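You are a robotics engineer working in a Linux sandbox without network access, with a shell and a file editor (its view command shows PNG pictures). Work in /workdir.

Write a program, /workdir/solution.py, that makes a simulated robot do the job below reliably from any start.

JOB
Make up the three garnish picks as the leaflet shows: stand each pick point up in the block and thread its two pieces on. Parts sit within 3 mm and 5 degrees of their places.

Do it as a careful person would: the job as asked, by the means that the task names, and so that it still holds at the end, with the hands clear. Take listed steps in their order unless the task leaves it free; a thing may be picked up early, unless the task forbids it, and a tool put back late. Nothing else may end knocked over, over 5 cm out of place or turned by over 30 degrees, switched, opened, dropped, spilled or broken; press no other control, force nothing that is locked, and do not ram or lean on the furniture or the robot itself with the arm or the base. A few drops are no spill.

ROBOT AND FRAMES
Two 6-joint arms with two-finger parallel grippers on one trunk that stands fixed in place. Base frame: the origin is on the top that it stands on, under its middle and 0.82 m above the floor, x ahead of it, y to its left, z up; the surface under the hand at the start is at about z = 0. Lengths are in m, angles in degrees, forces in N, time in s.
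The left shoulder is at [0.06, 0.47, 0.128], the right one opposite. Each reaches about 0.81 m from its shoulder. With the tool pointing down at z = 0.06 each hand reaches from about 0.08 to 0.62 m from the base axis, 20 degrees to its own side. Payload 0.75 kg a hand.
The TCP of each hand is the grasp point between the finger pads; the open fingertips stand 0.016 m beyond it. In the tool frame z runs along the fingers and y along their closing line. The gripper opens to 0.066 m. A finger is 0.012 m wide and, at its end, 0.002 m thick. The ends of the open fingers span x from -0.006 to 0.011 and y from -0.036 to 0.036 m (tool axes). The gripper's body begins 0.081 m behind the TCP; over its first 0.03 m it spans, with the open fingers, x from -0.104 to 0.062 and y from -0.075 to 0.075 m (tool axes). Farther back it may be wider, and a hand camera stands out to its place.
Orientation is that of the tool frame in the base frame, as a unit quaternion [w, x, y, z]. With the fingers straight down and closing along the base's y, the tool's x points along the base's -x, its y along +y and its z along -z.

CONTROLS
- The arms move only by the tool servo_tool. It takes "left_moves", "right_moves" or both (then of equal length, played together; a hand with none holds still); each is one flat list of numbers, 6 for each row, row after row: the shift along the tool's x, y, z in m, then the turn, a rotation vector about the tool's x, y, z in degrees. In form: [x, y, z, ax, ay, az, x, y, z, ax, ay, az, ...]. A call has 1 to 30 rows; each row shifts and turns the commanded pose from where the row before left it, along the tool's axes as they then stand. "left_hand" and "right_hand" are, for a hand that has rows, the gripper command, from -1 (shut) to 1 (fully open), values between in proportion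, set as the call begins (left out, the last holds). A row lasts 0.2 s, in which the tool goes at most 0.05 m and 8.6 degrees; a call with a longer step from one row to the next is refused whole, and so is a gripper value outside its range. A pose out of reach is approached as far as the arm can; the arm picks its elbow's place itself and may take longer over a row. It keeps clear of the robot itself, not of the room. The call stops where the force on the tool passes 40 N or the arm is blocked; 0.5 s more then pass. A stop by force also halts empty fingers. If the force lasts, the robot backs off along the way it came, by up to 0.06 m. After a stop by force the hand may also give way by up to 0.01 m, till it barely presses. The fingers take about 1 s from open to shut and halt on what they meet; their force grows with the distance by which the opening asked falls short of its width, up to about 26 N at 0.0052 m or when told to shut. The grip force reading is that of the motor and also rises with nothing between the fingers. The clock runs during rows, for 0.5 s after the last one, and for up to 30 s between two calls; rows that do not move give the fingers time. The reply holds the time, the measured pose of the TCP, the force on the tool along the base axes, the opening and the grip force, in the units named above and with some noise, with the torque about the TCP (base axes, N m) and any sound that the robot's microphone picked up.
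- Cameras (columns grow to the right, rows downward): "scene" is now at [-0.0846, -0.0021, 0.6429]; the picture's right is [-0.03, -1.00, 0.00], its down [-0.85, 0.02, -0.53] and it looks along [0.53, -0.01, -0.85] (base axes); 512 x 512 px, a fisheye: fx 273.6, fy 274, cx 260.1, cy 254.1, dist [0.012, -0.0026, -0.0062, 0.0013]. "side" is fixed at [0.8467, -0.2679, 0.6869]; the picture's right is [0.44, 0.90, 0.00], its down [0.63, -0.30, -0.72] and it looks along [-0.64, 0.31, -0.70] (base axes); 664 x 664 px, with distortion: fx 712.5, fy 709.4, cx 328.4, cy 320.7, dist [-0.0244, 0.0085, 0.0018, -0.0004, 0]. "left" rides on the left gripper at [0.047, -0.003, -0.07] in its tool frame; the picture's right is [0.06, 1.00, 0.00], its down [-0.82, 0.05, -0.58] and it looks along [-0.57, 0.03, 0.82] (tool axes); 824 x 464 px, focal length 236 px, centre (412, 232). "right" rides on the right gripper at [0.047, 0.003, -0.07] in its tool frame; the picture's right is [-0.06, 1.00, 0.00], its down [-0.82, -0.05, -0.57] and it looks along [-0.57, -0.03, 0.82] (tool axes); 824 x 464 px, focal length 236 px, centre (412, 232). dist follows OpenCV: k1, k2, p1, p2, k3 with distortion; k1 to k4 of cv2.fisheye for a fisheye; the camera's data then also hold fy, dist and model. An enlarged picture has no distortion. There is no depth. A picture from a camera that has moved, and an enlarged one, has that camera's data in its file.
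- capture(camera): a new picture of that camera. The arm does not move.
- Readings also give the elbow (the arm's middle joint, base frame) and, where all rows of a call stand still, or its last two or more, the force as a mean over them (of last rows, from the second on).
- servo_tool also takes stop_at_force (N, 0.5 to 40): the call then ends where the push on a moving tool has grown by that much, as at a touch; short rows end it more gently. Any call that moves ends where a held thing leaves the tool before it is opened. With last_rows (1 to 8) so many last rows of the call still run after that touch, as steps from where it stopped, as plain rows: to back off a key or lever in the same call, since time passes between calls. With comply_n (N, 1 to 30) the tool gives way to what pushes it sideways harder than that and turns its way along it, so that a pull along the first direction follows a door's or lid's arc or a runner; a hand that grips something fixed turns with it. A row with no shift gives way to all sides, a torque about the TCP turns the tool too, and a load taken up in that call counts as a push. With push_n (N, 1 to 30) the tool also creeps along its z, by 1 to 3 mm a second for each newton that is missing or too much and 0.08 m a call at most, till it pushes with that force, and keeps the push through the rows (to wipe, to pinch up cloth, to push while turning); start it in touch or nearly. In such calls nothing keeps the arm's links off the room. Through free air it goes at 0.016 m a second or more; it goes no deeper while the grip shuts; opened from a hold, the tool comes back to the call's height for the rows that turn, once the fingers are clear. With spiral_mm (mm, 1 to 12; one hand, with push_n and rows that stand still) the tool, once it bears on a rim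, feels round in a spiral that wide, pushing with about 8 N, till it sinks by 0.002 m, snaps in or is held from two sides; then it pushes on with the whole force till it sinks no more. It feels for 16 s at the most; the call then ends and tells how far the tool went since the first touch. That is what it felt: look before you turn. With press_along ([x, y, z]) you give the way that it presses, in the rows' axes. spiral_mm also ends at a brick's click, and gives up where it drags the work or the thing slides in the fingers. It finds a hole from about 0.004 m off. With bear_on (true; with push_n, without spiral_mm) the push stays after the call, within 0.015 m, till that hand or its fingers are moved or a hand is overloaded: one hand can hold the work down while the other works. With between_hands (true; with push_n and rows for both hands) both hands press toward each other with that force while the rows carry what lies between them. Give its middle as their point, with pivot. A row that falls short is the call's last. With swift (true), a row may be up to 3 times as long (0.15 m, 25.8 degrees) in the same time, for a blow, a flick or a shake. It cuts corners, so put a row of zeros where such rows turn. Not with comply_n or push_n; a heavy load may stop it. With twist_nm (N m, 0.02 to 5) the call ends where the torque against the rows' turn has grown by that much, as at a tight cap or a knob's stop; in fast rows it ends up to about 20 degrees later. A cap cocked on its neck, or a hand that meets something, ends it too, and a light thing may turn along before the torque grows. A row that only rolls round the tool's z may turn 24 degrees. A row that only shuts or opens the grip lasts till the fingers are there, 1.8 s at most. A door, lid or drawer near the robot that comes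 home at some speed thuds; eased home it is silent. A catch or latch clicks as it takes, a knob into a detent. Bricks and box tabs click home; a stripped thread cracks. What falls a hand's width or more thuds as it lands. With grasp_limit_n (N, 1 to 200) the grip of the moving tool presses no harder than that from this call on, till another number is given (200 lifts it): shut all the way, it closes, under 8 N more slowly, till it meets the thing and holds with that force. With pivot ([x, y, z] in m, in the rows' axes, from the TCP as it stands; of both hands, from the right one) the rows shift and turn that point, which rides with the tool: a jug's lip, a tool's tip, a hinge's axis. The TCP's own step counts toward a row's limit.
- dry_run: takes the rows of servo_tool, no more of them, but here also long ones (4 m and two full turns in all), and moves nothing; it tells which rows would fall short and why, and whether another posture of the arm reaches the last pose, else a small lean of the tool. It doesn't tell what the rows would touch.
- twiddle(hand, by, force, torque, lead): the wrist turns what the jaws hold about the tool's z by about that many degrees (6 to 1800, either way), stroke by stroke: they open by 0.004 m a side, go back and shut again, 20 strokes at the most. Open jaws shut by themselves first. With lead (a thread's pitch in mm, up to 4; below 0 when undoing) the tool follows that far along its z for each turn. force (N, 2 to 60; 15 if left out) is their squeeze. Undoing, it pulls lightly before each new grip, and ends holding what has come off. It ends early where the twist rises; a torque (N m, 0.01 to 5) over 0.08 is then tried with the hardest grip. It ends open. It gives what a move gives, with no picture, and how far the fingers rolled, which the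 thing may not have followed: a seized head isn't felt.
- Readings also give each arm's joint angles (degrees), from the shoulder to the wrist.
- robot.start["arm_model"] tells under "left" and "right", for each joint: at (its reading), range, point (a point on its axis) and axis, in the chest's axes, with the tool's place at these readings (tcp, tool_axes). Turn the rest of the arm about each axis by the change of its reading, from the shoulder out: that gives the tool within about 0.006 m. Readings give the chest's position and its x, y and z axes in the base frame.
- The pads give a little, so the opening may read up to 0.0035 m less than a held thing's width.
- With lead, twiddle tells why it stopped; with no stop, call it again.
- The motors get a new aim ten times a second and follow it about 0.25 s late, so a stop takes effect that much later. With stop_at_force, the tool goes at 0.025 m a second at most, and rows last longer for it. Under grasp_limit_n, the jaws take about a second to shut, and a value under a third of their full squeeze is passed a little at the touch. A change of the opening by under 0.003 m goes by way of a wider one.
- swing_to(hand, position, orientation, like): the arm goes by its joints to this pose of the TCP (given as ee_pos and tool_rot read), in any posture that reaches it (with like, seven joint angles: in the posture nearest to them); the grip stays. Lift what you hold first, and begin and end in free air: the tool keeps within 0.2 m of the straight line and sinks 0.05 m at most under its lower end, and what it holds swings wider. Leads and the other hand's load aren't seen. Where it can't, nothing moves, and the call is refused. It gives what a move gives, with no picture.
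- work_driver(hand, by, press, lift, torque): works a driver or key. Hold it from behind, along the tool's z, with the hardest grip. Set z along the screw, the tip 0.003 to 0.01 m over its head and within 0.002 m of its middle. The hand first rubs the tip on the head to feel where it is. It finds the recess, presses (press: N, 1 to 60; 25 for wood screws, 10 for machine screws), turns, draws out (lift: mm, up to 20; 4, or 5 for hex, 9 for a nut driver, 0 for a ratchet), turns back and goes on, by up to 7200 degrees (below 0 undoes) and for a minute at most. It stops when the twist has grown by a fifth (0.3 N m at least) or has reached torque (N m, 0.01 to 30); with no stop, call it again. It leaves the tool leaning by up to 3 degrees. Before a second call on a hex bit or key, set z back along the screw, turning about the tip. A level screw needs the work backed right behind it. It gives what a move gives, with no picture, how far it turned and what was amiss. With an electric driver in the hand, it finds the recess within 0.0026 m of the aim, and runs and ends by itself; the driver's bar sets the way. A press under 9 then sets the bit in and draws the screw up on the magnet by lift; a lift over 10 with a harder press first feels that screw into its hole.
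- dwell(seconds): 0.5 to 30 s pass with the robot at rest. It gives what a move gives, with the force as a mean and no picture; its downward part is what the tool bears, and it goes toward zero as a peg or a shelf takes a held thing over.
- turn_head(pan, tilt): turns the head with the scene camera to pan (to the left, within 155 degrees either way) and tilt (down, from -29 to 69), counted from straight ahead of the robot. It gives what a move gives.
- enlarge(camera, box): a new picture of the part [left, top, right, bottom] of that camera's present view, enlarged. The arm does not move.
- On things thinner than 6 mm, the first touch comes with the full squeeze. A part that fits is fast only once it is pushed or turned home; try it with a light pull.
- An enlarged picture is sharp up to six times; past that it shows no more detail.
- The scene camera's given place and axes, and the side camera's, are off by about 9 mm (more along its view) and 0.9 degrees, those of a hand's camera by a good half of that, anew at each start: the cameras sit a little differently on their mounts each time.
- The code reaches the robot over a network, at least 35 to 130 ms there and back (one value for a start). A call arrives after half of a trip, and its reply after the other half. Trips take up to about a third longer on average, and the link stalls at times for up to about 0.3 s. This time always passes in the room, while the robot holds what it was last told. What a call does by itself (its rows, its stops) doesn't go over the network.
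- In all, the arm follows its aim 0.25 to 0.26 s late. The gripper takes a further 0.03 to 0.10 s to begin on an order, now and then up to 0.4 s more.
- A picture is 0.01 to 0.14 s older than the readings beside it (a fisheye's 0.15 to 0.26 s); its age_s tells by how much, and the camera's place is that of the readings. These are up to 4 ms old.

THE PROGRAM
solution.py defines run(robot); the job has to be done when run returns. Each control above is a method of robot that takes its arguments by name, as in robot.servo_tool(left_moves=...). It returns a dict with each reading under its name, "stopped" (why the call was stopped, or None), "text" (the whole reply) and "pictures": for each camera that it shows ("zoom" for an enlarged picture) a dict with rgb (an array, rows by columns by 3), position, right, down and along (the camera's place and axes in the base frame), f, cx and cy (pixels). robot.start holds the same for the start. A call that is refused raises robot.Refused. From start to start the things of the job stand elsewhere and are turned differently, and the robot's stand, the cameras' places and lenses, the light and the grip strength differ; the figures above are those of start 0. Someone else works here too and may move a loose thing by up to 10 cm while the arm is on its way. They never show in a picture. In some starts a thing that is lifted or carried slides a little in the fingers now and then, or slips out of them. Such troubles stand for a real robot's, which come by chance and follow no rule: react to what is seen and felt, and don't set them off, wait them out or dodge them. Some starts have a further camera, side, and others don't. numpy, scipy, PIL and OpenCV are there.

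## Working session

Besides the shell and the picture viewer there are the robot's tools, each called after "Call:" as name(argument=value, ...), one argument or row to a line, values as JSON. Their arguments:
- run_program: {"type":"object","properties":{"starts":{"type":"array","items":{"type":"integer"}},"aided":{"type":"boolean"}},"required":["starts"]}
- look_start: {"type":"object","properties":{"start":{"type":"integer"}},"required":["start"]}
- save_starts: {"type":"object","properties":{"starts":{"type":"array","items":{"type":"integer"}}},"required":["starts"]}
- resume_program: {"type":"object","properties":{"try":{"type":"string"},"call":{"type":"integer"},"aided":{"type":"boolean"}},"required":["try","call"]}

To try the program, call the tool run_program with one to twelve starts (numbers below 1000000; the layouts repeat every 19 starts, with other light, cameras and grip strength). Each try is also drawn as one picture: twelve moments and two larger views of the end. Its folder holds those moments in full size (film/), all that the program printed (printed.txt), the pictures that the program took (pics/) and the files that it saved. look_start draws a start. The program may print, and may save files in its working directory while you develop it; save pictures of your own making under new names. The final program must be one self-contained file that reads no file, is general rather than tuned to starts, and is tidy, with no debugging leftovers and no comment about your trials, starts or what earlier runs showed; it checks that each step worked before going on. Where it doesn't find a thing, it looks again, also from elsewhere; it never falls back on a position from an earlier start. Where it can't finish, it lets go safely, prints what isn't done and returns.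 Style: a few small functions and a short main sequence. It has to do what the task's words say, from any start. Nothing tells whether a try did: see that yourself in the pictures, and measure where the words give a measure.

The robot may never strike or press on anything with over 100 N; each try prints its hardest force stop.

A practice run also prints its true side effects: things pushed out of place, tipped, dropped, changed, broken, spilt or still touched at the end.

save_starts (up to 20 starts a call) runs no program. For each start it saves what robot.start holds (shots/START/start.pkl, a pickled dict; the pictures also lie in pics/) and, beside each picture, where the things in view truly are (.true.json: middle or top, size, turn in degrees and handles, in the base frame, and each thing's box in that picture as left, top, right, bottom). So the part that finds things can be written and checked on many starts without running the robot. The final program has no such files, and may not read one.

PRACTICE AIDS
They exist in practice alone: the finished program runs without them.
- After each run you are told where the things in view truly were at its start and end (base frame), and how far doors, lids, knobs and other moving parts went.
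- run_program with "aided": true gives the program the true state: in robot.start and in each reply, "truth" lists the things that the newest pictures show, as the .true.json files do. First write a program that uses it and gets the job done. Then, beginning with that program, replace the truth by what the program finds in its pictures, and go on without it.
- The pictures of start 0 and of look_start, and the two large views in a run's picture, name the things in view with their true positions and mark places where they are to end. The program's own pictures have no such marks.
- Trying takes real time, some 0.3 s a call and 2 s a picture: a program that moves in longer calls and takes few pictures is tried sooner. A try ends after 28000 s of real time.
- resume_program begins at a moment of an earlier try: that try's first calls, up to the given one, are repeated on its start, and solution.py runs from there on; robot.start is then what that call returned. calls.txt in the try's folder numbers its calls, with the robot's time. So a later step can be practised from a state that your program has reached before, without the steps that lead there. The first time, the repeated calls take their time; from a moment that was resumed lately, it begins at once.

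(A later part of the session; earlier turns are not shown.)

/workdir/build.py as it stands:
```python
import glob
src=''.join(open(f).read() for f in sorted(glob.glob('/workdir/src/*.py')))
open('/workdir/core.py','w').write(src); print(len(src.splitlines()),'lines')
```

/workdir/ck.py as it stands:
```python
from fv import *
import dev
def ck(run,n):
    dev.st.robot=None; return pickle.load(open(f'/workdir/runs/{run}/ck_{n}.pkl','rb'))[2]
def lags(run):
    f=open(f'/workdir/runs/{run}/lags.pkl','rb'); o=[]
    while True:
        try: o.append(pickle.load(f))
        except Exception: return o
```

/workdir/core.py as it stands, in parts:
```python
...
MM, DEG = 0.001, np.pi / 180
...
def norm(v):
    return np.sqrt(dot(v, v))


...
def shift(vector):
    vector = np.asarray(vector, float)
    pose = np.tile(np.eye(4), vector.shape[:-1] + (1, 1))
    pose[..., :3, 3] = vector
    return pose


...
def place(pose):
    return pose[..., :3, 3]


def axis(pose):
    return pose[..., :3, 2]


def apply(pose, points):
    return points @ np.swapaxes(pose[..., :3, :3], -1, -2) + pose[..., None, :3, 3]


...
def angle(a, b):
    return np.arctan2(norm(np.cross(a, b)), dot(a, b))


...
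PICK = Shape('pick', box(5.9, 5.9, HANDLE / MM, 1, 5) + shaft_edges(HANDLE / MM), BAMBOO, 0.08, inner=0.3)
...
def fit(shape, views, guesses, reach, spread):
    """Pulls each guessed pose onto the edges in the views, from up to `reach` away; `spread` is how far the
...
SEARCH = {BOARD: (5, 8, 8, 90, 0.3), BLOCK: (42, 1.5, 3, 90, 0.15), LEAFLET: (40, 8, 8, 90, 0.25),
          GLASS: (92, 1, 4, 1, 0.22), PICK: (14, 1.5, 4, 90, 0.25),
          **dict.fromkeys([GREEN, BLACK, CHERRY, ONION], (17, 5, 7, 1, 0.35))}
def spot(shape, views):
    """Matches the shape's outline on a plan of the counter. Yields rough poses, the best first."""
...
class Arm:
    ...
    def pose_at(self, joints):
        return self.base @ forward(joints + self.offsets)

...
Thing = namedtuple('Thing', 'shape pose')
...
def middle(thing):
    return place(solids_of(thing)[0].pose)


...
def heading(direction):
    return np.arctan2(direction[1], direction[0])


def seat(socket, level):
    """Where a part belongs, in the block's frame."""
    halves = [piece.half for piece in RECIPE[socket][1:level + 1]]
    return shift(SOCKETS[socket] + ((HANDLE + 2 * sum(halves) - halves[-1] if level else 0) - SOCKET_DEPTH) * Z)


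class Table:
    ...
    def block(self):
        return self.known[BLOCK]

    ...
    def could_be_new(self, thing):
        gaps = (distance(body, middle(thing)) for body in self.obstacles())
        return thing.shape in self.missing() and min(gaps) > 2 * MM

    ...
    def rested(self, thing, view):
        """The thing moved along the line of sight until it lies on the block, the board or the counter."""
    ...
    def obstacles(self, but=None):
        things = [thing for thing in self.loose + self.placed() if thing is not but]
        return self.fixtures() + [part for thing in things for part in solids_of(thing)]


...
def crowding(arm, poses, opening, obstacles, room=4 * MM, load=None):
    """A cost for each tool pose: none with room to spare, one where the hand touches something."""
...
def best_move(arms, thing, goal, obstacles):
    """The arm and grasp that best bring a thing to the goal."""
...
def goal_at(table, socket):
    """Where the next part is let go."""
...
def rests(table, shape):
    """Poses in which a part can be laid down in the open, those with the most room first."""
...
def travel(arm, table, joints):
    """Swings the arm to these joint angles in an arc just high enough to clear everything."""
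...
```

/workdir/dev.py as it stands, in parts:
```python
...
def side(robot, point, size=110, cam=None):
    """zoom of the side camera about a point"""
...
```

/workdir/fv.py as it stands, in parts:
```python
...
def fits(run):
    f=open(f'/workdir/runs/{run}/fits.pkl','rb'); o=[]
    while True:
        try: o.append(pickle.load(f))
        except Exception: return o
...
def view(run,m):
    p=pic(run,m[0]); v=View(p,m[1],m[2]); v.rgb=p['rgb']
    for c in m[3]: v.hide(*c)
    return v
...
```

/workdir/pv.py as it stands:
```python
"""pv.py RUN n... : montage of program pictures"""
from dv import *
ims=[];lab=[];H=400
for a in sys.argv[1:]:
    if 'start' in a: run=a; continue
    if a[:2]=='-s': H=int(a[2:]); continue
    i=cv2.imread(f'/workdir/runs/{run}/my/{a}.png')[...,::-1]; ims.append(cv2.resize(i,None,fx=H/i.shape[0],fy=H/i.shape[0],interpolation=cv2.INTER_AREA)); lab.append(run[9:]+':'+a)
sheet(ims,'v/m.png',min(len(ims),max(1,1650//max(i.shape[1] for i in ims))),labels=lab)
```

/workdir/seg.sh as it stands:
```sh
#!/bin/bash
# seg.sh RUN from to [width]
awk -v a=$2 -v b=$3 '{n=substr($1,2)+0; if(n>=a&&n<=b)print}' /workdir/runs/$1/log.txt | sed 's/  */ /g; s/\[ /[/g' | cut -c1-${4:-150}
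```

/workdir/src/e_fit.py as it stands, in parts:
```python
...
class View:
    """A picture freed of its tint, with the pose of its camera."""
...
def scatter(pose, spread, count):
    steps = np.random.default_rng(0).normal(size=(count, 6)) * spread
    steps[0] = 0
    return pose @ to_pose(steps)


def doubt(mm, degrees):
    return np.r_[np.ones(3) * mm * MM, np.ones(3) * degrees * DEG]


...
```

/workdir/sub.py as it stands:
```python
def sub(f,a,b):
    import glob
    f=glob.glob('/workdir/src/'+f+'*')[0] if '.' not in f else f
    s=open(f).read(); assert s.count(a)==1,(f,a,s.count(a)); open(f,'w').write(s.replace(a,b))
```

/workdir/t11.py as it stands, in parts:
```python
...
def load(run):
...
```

View /workdir/v/m.png

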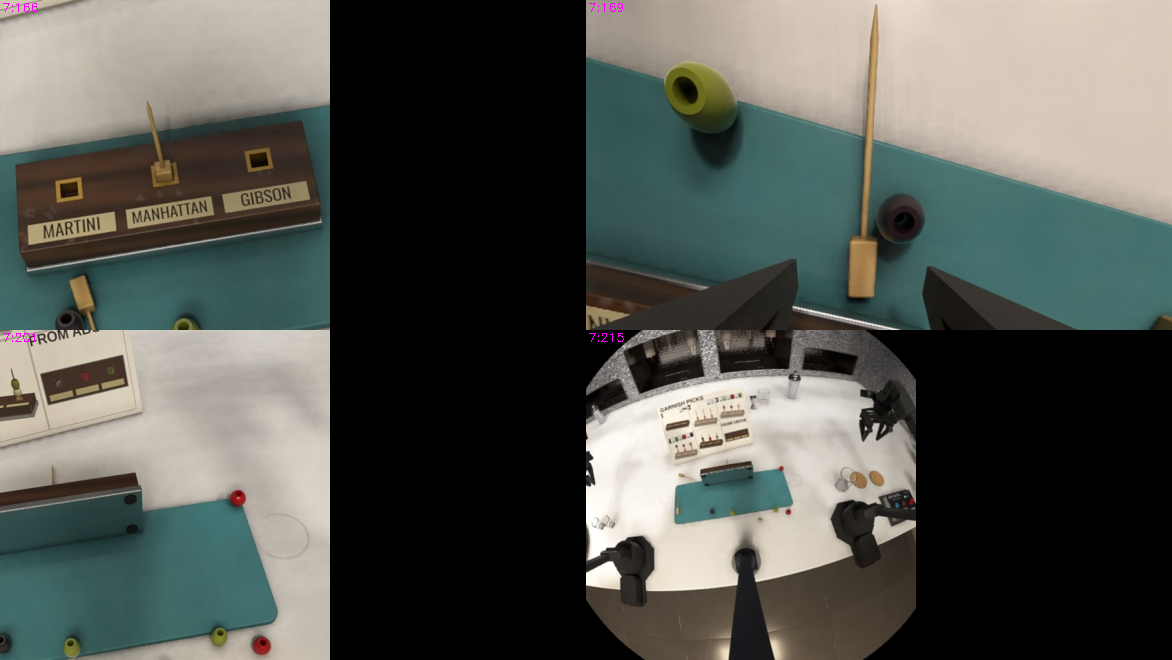

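```bash
cd /workdir && export OPENBLAS_NUM_THREADS=1; python - <<'E'
from ck import *
arms,t=ck('030_start7',182)
arms0,t0=ck('030_start7',156); th=t0.loose[-1]; print(th.shape.name,place(th.pose))
g=goal_at(t0,0); ob=t0.obstacles(but=th); poses=rests(t0,PICK); t1=time.time()
costs=np.array([best_move(arms0,Thing(PICK,p),g,ob).cost for p in poses]); print(time.time()-t1); print(np.minimum(costs,9).reshape(8,-1).round(1)); print(place(poses[::12]@inv(LYING)))
for lim in (.2,.5,1,99):
    t1=time.time(); print(lim,best_move(arms0,th,Goal(poses[costs<costs.min()+lim],HOVER),ob).cost,time.time()-t1)
ims=[]
for run,n in (('030_start28',272),('030_start36',247),('030_start6',304),('030_start28',582),('030_start36',649),('030_start27',216)):
    a,t=ck(run,n); ims.append(np.clip(t.block_view.image[...,2::-1]-10,0,255).astype(np.uint8)); print(run,[(x.shape.name[:2],(middle(x)*1e3).round()) for x in t.loose if x.shape is PICK])
cv2.imwrite('v/m.png',np.vstack([np.hstack(ims[:3]),np.hstack(ims[3:])]))
E
```

```text
pick [0.26 0.1  0.02]
5.04161524772644
[[0.1 0.2 0.1 0.5 0.5 0.1 0.1 0.1 0.1 0.1 0.1 0.1]
 [9.  2.  0.2 0.1 1.  0.4 1.2 0.4 1.1 0.3 0.5 9. ]
 [0.3 0.3 0.3 0.3 0.3 0.3 0.3 0.7 1.1 0.3 0.3 0.3]
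 [2.5 4.2 2.5 0.2 0.8 1.1 0.7 0.3 0.5 0.3 0.3 1.5]
 [0.3 0.3 0.3 0.3 0.3 0.3 0.3 0.8 1.2 0.3 0.3 0.3]
 [0.3 0.3 0.3 0.3 0.3 0.3 0.3 0.6 5.2 0.3 0.3 0.3]
 [1.2 2.6 0.3 0.3 0.6 0.6 0.3 0.7 0.5 0.3 0.3 2. ]
 [0.3 0.3 0.3 0.3 0.3 0.3 0.3 0.6 1.1 0.3 0.3 0.3]]
[[ 0.14  0.18  0.01]
 [ 0.42  0.02  0.01]
 [ 0.3  -0.16  0.02]
 [ 0.42 -0.06  0.01]
 [ 0.3  -0.18  0.02]
 [ 0.26 -0.18  0.02]
 [ 0.42 -0.16  0.01]
 [ 0.3  -0.14  0.02]]
0.2 2.6521225249708884 0.07736325263977051
0.5 2.6521225249708884 0.07772493362426758
1 2.6521225249708884 0.0784451961517334
99 2.6521225249708884 0.08287906646728516
030_start28 [('pi', array([ 304., -172.,   52.]))]
030_start36 [('pi', array([248., 209.,  16.])), ('pi', array([352., 208.,  16.]))]
030_start6 [('pi', array([175., 119.,   6.]))]
030_start28 []
030_start36 []
030_start27 [('pi', array([263.,  74.,  16.])), ('pi', array([268.,  87.,  16.]))]
```

View /workdir/v/m.png

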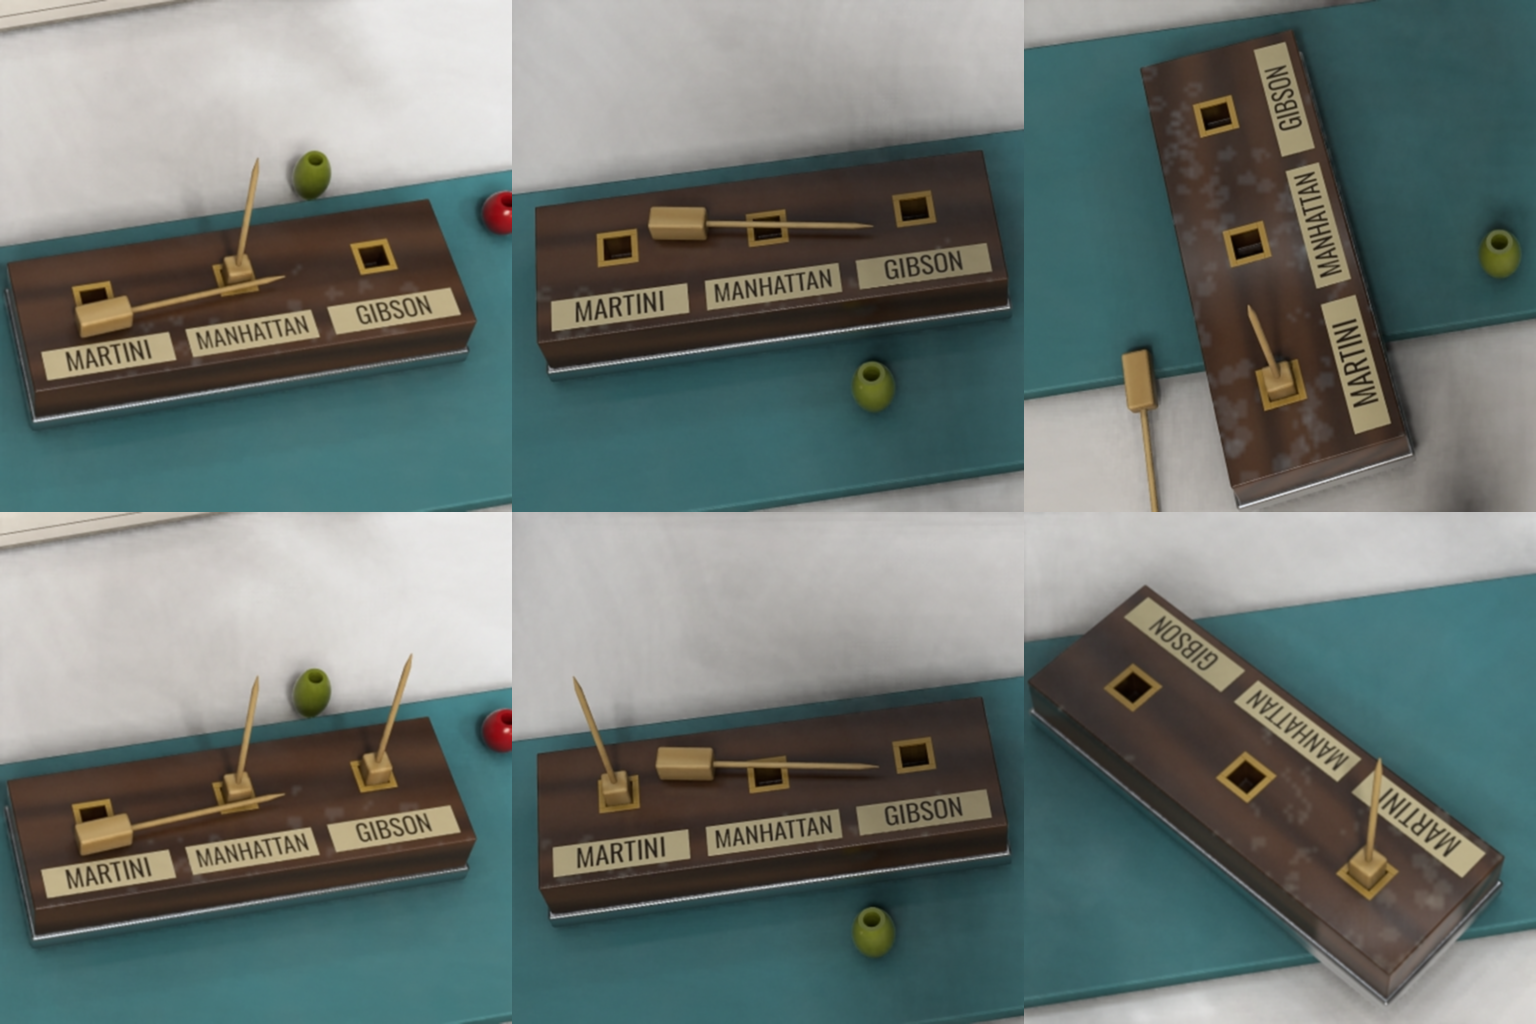

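```bash
cd /workdir && export OPENBLAS_NUM_THREADS=1; python - <<'E'
from ck import *
arms,t=ck('030_start7',182); a=arms[0]; tip=place(t.block@seat(1,0)@shift(PICK_LENGTH*Z)); print(tip)
for l in lags('030_start7'):
    if 178<=l[0]<=184:
        p=a.pose_at(l[4]); print(l[0],apply(inv(p),tip[None])*1e3,crowding(a,p[None],.012,t.obstacles()),l[4]/DEG)
E
./seg.sh 030_start6 195 285 150 | grep -v genexpr | grep -v "identify\|not where"; sed -n 213,217p runs/030_start6/calls.txt
```

```text
[0.31 0.02 0.14]
178 [[ 45.75 104.39 -61.91]] [0.] [ -46.49   37.02   65.95   -8.     67.41 -132.9 ]
179 [[ 52.27 104.66 -97.45]] [0.] [ -46.41   39.16   69.3    -8.69   61.07 -131.83]
181 [[ 51.9  104.82 -98.39]] [0.] [ -46.44   39.18   69.41   -8.53   60.92 -132.24]
183 [[266.41 -10.33 -15.56]] [0.] [-25.13  21.    93.36 -13.24  65.03 -78.38]
184 [[274.05 -10.52 -54.31]] [0.] [-25.13  24.64  96.1  -14.23  58.81 -76.68]
[195 396] NEXT 2 left pick 0.73 [0.24 0.17 0.02] -20
[196 406] open 40.0 -> 40.0
[198 412] fit#121 sight<fetch pick 0.41 [-3.02 0.19 -1.35 11.34 -0.56 -0.67]
[199 415] open 22.0 -> 22.1
[200 418] glide [0.55 -0.26 -0.63] [0.02 -0.1 0.17]
[200 418] settle [0.55 -0.26 -0.63] [0.02 -0.1 0.17]
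[201 421] glide [0.05 0.16 0.63] [0.01 -0.11 0.09]
[202 423] settle [-0.05 -0.45 0.74] [0.05 -0.1 -0.16]
[203 425] open 0.0 -> 10.7
[204 428] glide [-0.06 -0.03 -0.59] [-0.11 0.36 0.13]
[205 428] fit#122 sight<in_hand pick 0.59 [-2.05 0.69 -0.13 -0.71 -1.22 0.04]
[205 428] load [22.81 -0.7 22.18] [-0.92 0.01 -0.4 ]
[207 437] carry tilt 67 [-44.02 -2.38 129.64 -101.93 35.12 124.26]
[208 437] fit#125 sight<in_hand pick 0.56 [-0.29 0.48 -0.87 -0.55 -0.26 -0.73]
[208 437] load [23.01 -1.02 21.69] [-0.92 0.02 -0.4 ]
[209 442] glide [-2.07 -0.31 -1.98] [0.36 0.18 -0.15]
[210 442] fit#128 sight<confirm block 0.83 [-0. 0. 0.01 0.01 -0.01 -0. ]
[211 444] glide [0.09 -0.45 0.12] [-0.24 -0.03 -0.27]
[214 450] settle [0.29 0.14 -0.2 ] [-0.08 0.09 0.02]
[215 460] STOPPED servo_tool stopped in row 2 (left hand): it sank and bears again, or is held from two sides; the commanded pose is now the measured 
[216 460] rest_at 1 [0.01 0.1 0.1 ]
[216 460] SETBACK the left arm was stopped: stopped in row 2 (left hand): it sank and bears again, or is held from two sides; the commanded pose is no
[216 460] SETBACK the pick did not go into its socket
[217 466] glide [-1.53 -0.84 -3.01] [0.35 0.56 0.1 ]
[241 494] carry tilt 67 [-45.07 -2.04 129.8 -102.64 33.23 124.14]
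[242 494] fit#146 sight<in_hand pick 0.59 [-0.1 1.31 -0.88 0.49 -0.13 -0.46]
[242 494] load [23.22 -0.92 21.53] [-0.91 0.02 -0.41]
[243 499] glide [0.49 -0.93 -0.77] [-0.01 0.01 -0.1 ]
[244 499] fit#149 sight<confirm block 0.84 [0. -0. 0. 0. -0. -0.]
[245 502] glide [0.56 -0.51 -0.78] [-0.12 0.12 0.26]
[247 506] settle [0.16 -0.3 -0.4 ] [0.01 0.1 -0.12]
[248 520] STOPPED servo_tool stopped in row 2 (left hand): it sank and bears again, or is held from two sides; the commanded pose is now the measured 
[249 521] rest_at 1 [0.1 -0.01 0.11]
[249 521] SETBACK the left arm was stopped: stopped in row 2 (left hand): it sank and bears again, or is held from two sides; the commanded pose is no
[249 521] SETBACK the pick did not go into its socket
[250 527] glide [0.63 0.19 -1.81] [-0.05 0.03 -0.36]
[274 555] carry tilt 66 [-45.36 -2.13 129.63 -102.47 32.53 123.69]
[275 555] fit#167 sight<in_hand pick 0.55 [0.2 1.2 -0.66 -0.16 0.03 -0.4 ]
[275 555] load [23.22 -0.92 21.53] [-0.91 0.02 -0.41]
[276 559] glide [-0.58 0.68 -1.28] [0.22 0.22 0.34]
[277 559] fit#170 sight<confirm block 0.83 [0. -0. 0.01 0.01 -0.01 -0. ]
[278 562] glide [0.3 -0.46 -0.09] [-0.13 -0.11 0.15]
[279 564] settle [0.29 0.05 0.49] [-0.23 -0.1 0.01]
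[280 573] STOPPED servo_tool stopped in row 2 (left hand): it sank and bears again, or is held from two sides; the commanded pose is now the measured 
[281 574] rest_at 1 [0.11 0. -0. ]
[281 574] SETBACK the left arm was stopped: stopped in row 2 (left hand): it sank and bears again, or is held from two sides; the commanded pose is no
[281 574] SETBACK the pick did not go into its socket
[282 580] glide [1.01 0.7 -0.2 ] [-0.09 0.01 -0.13]
213 448.1 s servo_tool
214 449.9 s servo_tool
215 459.7 s servo_tool
216 460.5 s swing_to
217 466.5 s servo_tool
```

```bash
cd /workdir && export OPENBLAS_NUM_THREADS=1; python - <<'E'
from ck import *
arms,t=ck('030_start7',182); a=arms[0]; tip=place(t.block@seat(1,0)@shift(PICK_LENGTH*Z))
L={l[0]:l for l in lags('030_start7')}
print([(n,(apply(inv(a.pose_at(L[n][4])),tip[None])*1e3).round()) for n in (171,173,176)])
l=L[178]; a.joints=l[2][0]; a.opening=.012
def follow(path):
    for j in path[::4]:
        p=a.pose_at(j); print((place(p)*1e3).round(),(j/DEG).round(),(apply(inv(p),tip[None])*1e3).round(),crowding(a,p[None],.012,t.obstacles(),.03,a.load))
a.follow=follow; travel(a,t,l[2][1])
E
python pv.py 030_start7 -s300 177; ls runs/030_start7/film; grep -c . runs/030_start7/calls.txt; grep -i "thud\|heard" runs/030_start7/log.txt
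```

```text
[(171, array([[-45., -83., -89.]])), (173, array([[ -39.,  -84., -112.]])), (176, array([[-46., -83., -69.]]))]
[241.  94.  76.] [-60.  19.  94. -11.  70. -66.] [[-47. -83. -69.]] [0.16]
[244.  92.  88.] [-60.  18.  94. -11.  70. -67.] [[-47. -83. -53.]] [0.01]
[250.  89. 100.] [-59.  17.  93. -11.  70. -69.] [[-41. -81. -38.]] [0.]
[259.  84. 112.] [-58.  16.  91. -11.  70. -73.] [[-30. -77. -22.]] [0.]
[271.  79. 122.] [-57.  16.  89. -10.  69. -78.] [[-15. -69.  -9.]] [0.]
[287.  74. 130.] [-56.  17.  87. -10.  69. -84.] [[  2. -57.   2.]] [0.]
[304.  68. 137.] [-55.  18.  84. -10.  69. -90.] [[ 18. -41.  10.]] [0.01]
[323.  63. 140.] [-54.  20.  81. -10.  69. -97.] [[ 32. -20.  13.]] [0.02]
[342.  59. 141.] [ -52.   22.   78.   -9.   68. -104.] [[43.  3. 13.]] [0.]
[361.  56. 138.] [ -51.   24.   75.   -9.   68. -111.] [[48. 27.  9.]] [0.]
[378.  54. 131.] [ -50.   26.   73.   -9.   68. -117.] [[50. 50.  0.]] [0.]
[394.  53. 121.] [ -49.   29.   70.   -9.   68. -123.] [[ 49.  69. -11.]] [0.]
[406.  53. 109.] [ -48.   31.   68.   -8.   67. -127.] [[ 46.  85. -24.]] [0.]
[415.  54.  94.] [ -47.   34.   67.   -8.   67. -131.] [[ 44.  95. -39.]] [0.]
[419.  55.  78.] [ -47.   36.   66.   -8.   67. -132.] [[ 44. 101. -54.]] [0.]
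00_0s.png
01_22s.png
02_41s.png
03_71s.png
04_94s.png
05_122s.png
06_154s.png
07_199s.png
08_244s.png
09_312s.png
10_367s.png
11_433s.png
215
[139 286] SOUND heard thud
```

View /workdir/v/m.png

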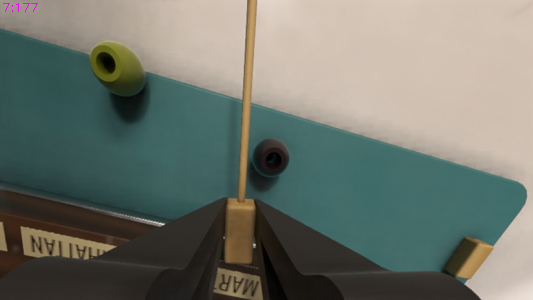

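```bash
cd /workdir && export OPENBLAS_NUM_THREADS=1; cat > ins.py <<'E'
from ck import *
import re
for r in sorted(sum([glob.glob('runs/%s*'%p) for p in sys.argv[1:]],[])):
    run=r[5:]
    if not os.path.exists(r+'/lags.pkl'): continue
    L={l[0]:l for l in lags(run)}; cks=sorted(int(f.split('_')[-1][:-4]) for f in glob.glob(r+'/ck_*')); 
    for l in open(r+'/log.txt'):
        m=re.match(r'\[(\d+) (\d+)\] (.*)',l)
        if not m: continue
        n,t,s=int(m[1]),int(m[2]),m[3]
        if s.startswith('NEXT'): k=int(s.split()[1]); side=s.split()[2]
        if s.startswith('load'): v=np.array(re.findall(r'-?\d+\.\d*',s),float)
        if s.startswith('carry'): tilt=s[11:]
        if s.startswith('settle'): t0=t; se=s[7:28]
        if s.startswith('STOPPED'): why=s[48:70]
        if 'did not go into its socket' in s:
            arms,tb=ck(run,min([c for c in cks if c>n]+[cks[-1]])); a=arms[side=='right']
            p=inv(tb.block@seat(k,0))@a.pose_at(L[min(x for x in L if x>n)][2][0])
            print(run,n,side[0],(apply(p,v[None,:3]/1e3)*1e3).round(1),(p[:3,:3]@v[3:6])[:2]/DEG,t-t0,why,tilt[:3])
E
python ins.py 023 025 026 028 030; grep -h STOOD runs/02[68]*/log.txt runs/030*/log.txt | sed 's/.*STOOD \[//; s/\]//' | python -c "
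import sys,numpy as np
a=np.loadtxt(sys.stdin); print(len(a),a.mean(0),a.std(0),np.sort(a[:,2])[-8:],np.sort(np.linalg.norm(a*[.7,.7,1],axis=1))[-8:])"
```

```text
101 [-0.12950495  0.16752475  1.02475248] [0.87449038 1.44146474 1.00908997] [2.37 2.38 2.52 2.53 3.25 3.46 4.16 4.32] [2.73918327 2.77195779 2.92371835 3.18957364 3.32972146 3.8427537
 4.3487159  4.95007071]Traceback (most recent call last):
  File "/workdir/ins.py", line 5, in <module>
    if not os.path.exists(r+'/lags.pkl'): continue
           ^^
NameError: name 'os' is not defined. Did you forget to import 'os'?
```

```bash
cd /workdir && export OPENBLAS_NUM_THREADS=1; sed -i 's/^import re/import re,os/' ins.py; python ins.py 023 025 026 028 030
```

```text
023_start40 185 l [[ 0.5  1.  14.4]] [ 0.12 -0.55] 10  it sank and bears aga 49 
025_start96 180 l [[ 1.3 -6.9  6.9]] [-1.25 -1.15] 17  it sank and bears aga 40 
025_start96 213 l [[-5.1  4.9 11.1]] [ 0.26 -0.46] 19  it sank and bears aga 40 
025_start96 245 l [[-2.9  5.5 10.6]] [-0.23 -1.08] 20  it sank and bears aga 40 
025_start96 370 l [[ 1.7  8.9 15.6]] [-0.18  7.27] 19  it sank and bears aga 42 
025_start96 402 l [[-8.3 -0.1 14.7]] [-1.08  7.89] 20  it sank and bears aga 42 
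026_start110 152 l [[-1.4 13.8 16. ]] [-1.59 -0.38] 10  it sank and bears aga 49 
026_start115 116 l [[-1.3  0.2 14.5]] [ 0.28 -0.65] 9  it sank and bears aga 40 
026_start77 147 l [[-0.1 -0.1 12.3]] [-0.69  0.21] 19  it sank and bears aga 41 
030_start0 173 l [[ 1.4  3.3 13.7]] [-0.7  -0.77] 20  it sank and bears aga 49 
030_start12 264 r [[-1.3  0.8  8.5]] [0.64 0.12] 10 : it sank and bears ag 49 
030_start28 187 r [[ 0.2 -0.2 13.3]] [-0.85 -1.12] 7 : it sank and bears ag 69 
030_start28 219 r [[ 0.6 -0.9 11.3]] [-0.13 -0.52] 14 : it sank and bears ag 69 
030_start28 250 r [[-0.1 -0.9 12.4]] [-0.01 -0.79] 13 : it sank and bears ag 69 
030_start36 226 l [[ 3.5  8.3 11.3]] [-1.57 -0.95] 7  it sank and bears aga 50 
030_start4 115 l [[-8.8 16.7 15.4]] [ 0.57 -2.49] 20  it sank and bears aga 49 
030_start6 216 l [[-1.2  2.2 11.8]] [-0.66  0.57] 10  it sank and bears aga 67 
030_start6 249 l [[-1.3  2.4 11. ]] [0.54 1.11] 15  it sank and bears aga 67 
030_start6 281 l [[-1.1  2.3 11.5]] [0.66 0.97] 10  it sank and bears aga 66 
030_start6 443 r [[-1.2  3.2 15.7]] [-1.33 -1.52] 19  it sank and bears aga 69 
```

```bash
cd /workdir && export OPENBLAS_NUM_THREADS=1; cat fv.py | head -30; python - <<'E'
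from sub import sub
sub('f_','''def spot(shape, views):''','''def spot(shape, views, lift=0):''')
sub('f_','''    height, inside, outside = np.array(SEARCH[shape][:3]) * MM
''','''    height, inside, outside = np.array(SEARCH[shape][:3]) * MM + [lift, 0, 0]
''')
E
python build.py; cat > t22.py <<'E'
from ck import *
for run,n in (('030_start28',272),('030_start36',247),('030_start28',582),('030_start36',649)):
    a,t=ck(run,n); t.loose=[]; F=[]
    f=open(f'runs/{run}/fits.pkl','rb')
    while True:
        x=pickle.load(f)
        if x[2][0][0]>n: break
        if len(x[2])==6: F=x
    views=[View(dict(pickle.load(open(f'runs/{run}/my/{m[0]}.pkl','rb')),rgb=cv2.imread(f'runs/{run}/my/{m[0]}.png')[...,::-1]),m[1],m[2]) for m in F[2]]
    for lift in (0,.036):
        print(run,n,lift)
        for i,p in enumerate(islice(spot(PICK,views,lift),12)):
            g=t.rested(Thing(PICK,p),views[0]); ok=t.could_be_new(g)
            if ok and middle(g)[2]>.03:
                sp=doubt(3,2); p2,s=fit(PICK,[t.block_view],scatter(g.pose,np.minimum(1.5*sp,doubt(2,8)),60),3*MM,sp)
                print('  ',i,(middle(g)*1e3).round(),round(heading(axis(p))/DEG),'%.2f'%s,(middle(Thing(PICK,p2))*1e3).round())
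E
python t22.py
```

```text
"""fv.py RUN [-r] [-sSIZE] fit#...  (RUN:fit also): draw fits; -r refit with current core"""
from dv import *
import core; from core import *
SH={s.name:s for s in vars(core).values() if isinstance(s,Shape)}
def fits(run):
    f=open(f'/workdir/runs/{run}/fits.pkl','rb'); o=[]
    while True:
        try: o.append(pickle.load(f))
        except Exception: return o
def pic(run,i):
    p=pickle.load(open(f'/workdir/runs/{run}/my/{i}.pkl','rb')); p['rgb']=cv2.imread(f'/workdir/runs/{run}/my/{i}.png')[...,::-1].copy(); return p
def view(run,m):
    p=pic(run,m[0]); v=View(p,m[1],m[2]); v.rgb=p['rgb']
    for c in m[3]: v.hide(*c)
    return v
if __name__=='__main__':
    ims=[];lab=[];size=400;re=False;full=False
    for a in sys.argv[1:]:
        if a=='-r': re=True; continue
        if a=='-f': full=True; continue
        if a[:2]=='-s': size=int(a[2:]); continue
        if 'start' in a: run=a; F=fits(run); continue
        name,who,metas,g,ar,k,r=F[int(a)]; vs=[view(run,m) for m in metas]; sh=SH[name]
        if re: r2=fit(sh,vs,g,*ar,**k); print(a,r[1],r2[1],to_step(inv(r[0])@r2[0])/doubt(1,1)); r=r2
        for v in vs:
            if v.sample(v.project(sh.points,r[0])[None])[1].mean()<.25 and len(vs)>3: continue
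            im=draw(v.rgb,v,sh,r[0],None if full else size)
            if full: im=cv2.resize(im,None,fx=size/im.shape[1],fy=size/im.shape[1],interpolation=cv2.INTER_AREA)
            ims.append(im); lab.append('%s#%s %s %.2f'%(run[9:],a,who.split('<')[-1],r[1]))
    sheet(ims,'v/m.png',min(len(ims),1650//size),labels=lab)
1167 lines
030_start28 272 0
   3 [339. -82.  53.] -88 0.25 [342. -82.  55.]
   4 [ 339. -201.   53.] 88 0.24 [ 343. -200.   55.]
   10 [ 304. -174.   53.] -20 0.37 [ 303. -171.   51.]
   11 [ 341. -178.   53.] -88 0.26 [ 343. -177.   54.]
030_start28 272 0.036
   0 [339. -83.  53.] -88 0.26 [342. -82.  55.]
   3 [ 339. -212.   53.] 88 0.19 [ 342. -214.   56.]
   4 [ 339. -268.   52.] 88 0.23 [ 343. -267.   55.]
   6 [ 339. -194.   53.] 88 0.22 [ 343. -192.   55.]
   10 [ 339. -238.   52.] 88 0.21 [ 343. -238.   55.]
030_start36 247 0
030_start36 247 0.036
030_start28 582 0
   3 [339. -83.  53.] -88 0.25 [342. -82.  55.]
   4 [ 339. -212.   53.] 88 0.22 [ 343. -210.   55.]
   10 [ 334. -254.   52.] -32 0.29 [ 329. -253.   49.]
030_start28 582 0.036
   0 [339. -83.  53.] -88 0.25 [342. -82.  55.]
   3 [ 339. -212.   53.] 88 0.21 [ 343. -210.   55.]
   5 [ 341. -268.   52.] 88 0.25 [ 344. -269.   55.]
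   9 [ 339. -178.   53.] 88 0.25 [ 343. -176.   55.]
030_start36 649 0
   7 [299.  89.  53.] 12 0.37 [298.  86.  52.]
   9 [328.  95.  53.] 12 0.31 [324.  93.  50.]
030_start36 649 0.036
   5 [295.  83.  53.] 16 0.41 [296.  86.  55.]
```

```bash
cd /workdir && export OPENBLAS_NUM_THREADS=1; sed -i 's/^for run,n in/PICK.colour[0,0]=4.6\nfor run,n in/' t22.py; python t22.py | grep -v " 0\.[12]. " > o1.txt & cat > t23.py <<'E'
from ck import *
from collections import defaultdict
R=defaultdict(list)
for r in sorted(glob.glob('runs/02[568]*')):
    run=r[5:]
    for i,(name,who,metas,g,ar,k,res) in enumerate(fits(run)):
        if name=='pick' and who.startswith('sight'):
            PICK.colour[0,0]=4.6; p,s=fit(PICK,[view(run,m) for m in metas],g,*ar,**k)
            R[who].append((res[1],s,norm(place(p-res[0]))*1e3,angle(axis(p),axis(res[0]))/DEG))
for k,v in R.items():
    v=np.array(v); v=v[v[:,0]>.4] if 'ident' in k else v; print(k,len(v),np.percentile(v,[0,5,50,95,100],axis=0).T.round(2).tolist())
E
timeout 550 python t23.py; wait; cat o1.txt
```

```text
sight<identify 119 [[0.4, 0.53, 0.67, 0.72, 0.74], [0.39, 0.49, 0.67, 0.71, 0.72], [0.03, 0.07, 0.25, 1.49, 11.93], [0.01, 0.04, 0.2, 0.63, 3.23]]
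sight<fetch 110 [[0.51, 0.55, 0.61, 0.68, 0.7], [0.54, 0.56, 0.63, 0.7, 0.72], [0.01, 0.03, 0.33, 3.53, 4.29], [0.0, 0.01, 0.22, 2.4, 3.05]]
sight<in_hand 225 [[0.44, 0.56, 0.74, 0.87, 0.91], [0.17, 0.26, 0.53, 0.78, 0.82], [0.01, 0.02, 0.12, 1.47, 3.05], [0.0, 0.02, 0.14, 0.62, 1.55]]
030_start28 272 0
   0 [ 305. -111.   53.] -84 0.76 [ 306. -109.   53.]
   8 [ 316. -216.   52.] 96 0.45 [ 315. -214.   52.]
   10 [ 301. -168.   53.] -24 0.45 [ 302. -171.   54.]
   11 [303. -94.  53.] -84 0.49 [304. -95.  53.]
030_start28 272 0.036
   0 [ 304. -111.   53.] -84 0.76 [ 305. -109.   53.]
   7 [ 316. -226.   52.] 96 0.40 [ 316. -225.   52.]
   8 [ 300. -172.   53.] -20 0.44 [ 302. -171.   54.]
   10 [ 314. -210.   52.] 96 0.47 [ 314. -210.   53.]
   11 [307. -93.  53.] -88 0.46 [305. -94.  51.]
030_start36 247 0
   1 [321.  61.  53.] -100 0.83 [322.  60.  51.]
   10 [303. -44.  53.] 80 0.51 [302. -42.  53.]
030_start36 247 0.036
   1 [321.  60.  53.] -100 0.83 [322.  60.  52.]
   9 [303. -42.  53.] 80 0.53 [303. -38.  53.]
030_start28 582 0
   0 [ 305. -111.   52.] -84 0.77 [ 306. -109.   53.]
   2 [ 312. -245.   52.] -28 0.47 [ 310. -242.   50.]
   11 [ 316. -216.   52.] 96 0.44 [ 315. -213.   52.]
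030_start28 582 0.036
   0 [ 304. -111.   52.] -84 0.77 [ 306. -109.   53.]
   8 [ 300. -239.   52.] -28 0.39 [ 303. -238.   55.]
   10 [ 300. -172.   52.] -20 0.42 [ 302. -171.   53.]
030_start36 649 0
   0 [325.  59.  53.] -100 0.79 [326.  57.  51.]
   3 [306. -44.  53.] 80 0.48 [305. -45.  53.]
   9 [294.  83.  53.] 16 0.49 [296.  85.  55.]
030_start36 649 0.036
   0 [325.  58.  53.] -100 0.79 [326.  57.  51.]
   4 [305. -48.  53.] 80 0.48 [305. -45.  53.]
   10 [295.  83.  53.] 16 0.49 [296.  85.  55.]
   11 [327.  74.  53.] -100 0.49 [327.  71.  52.]
```

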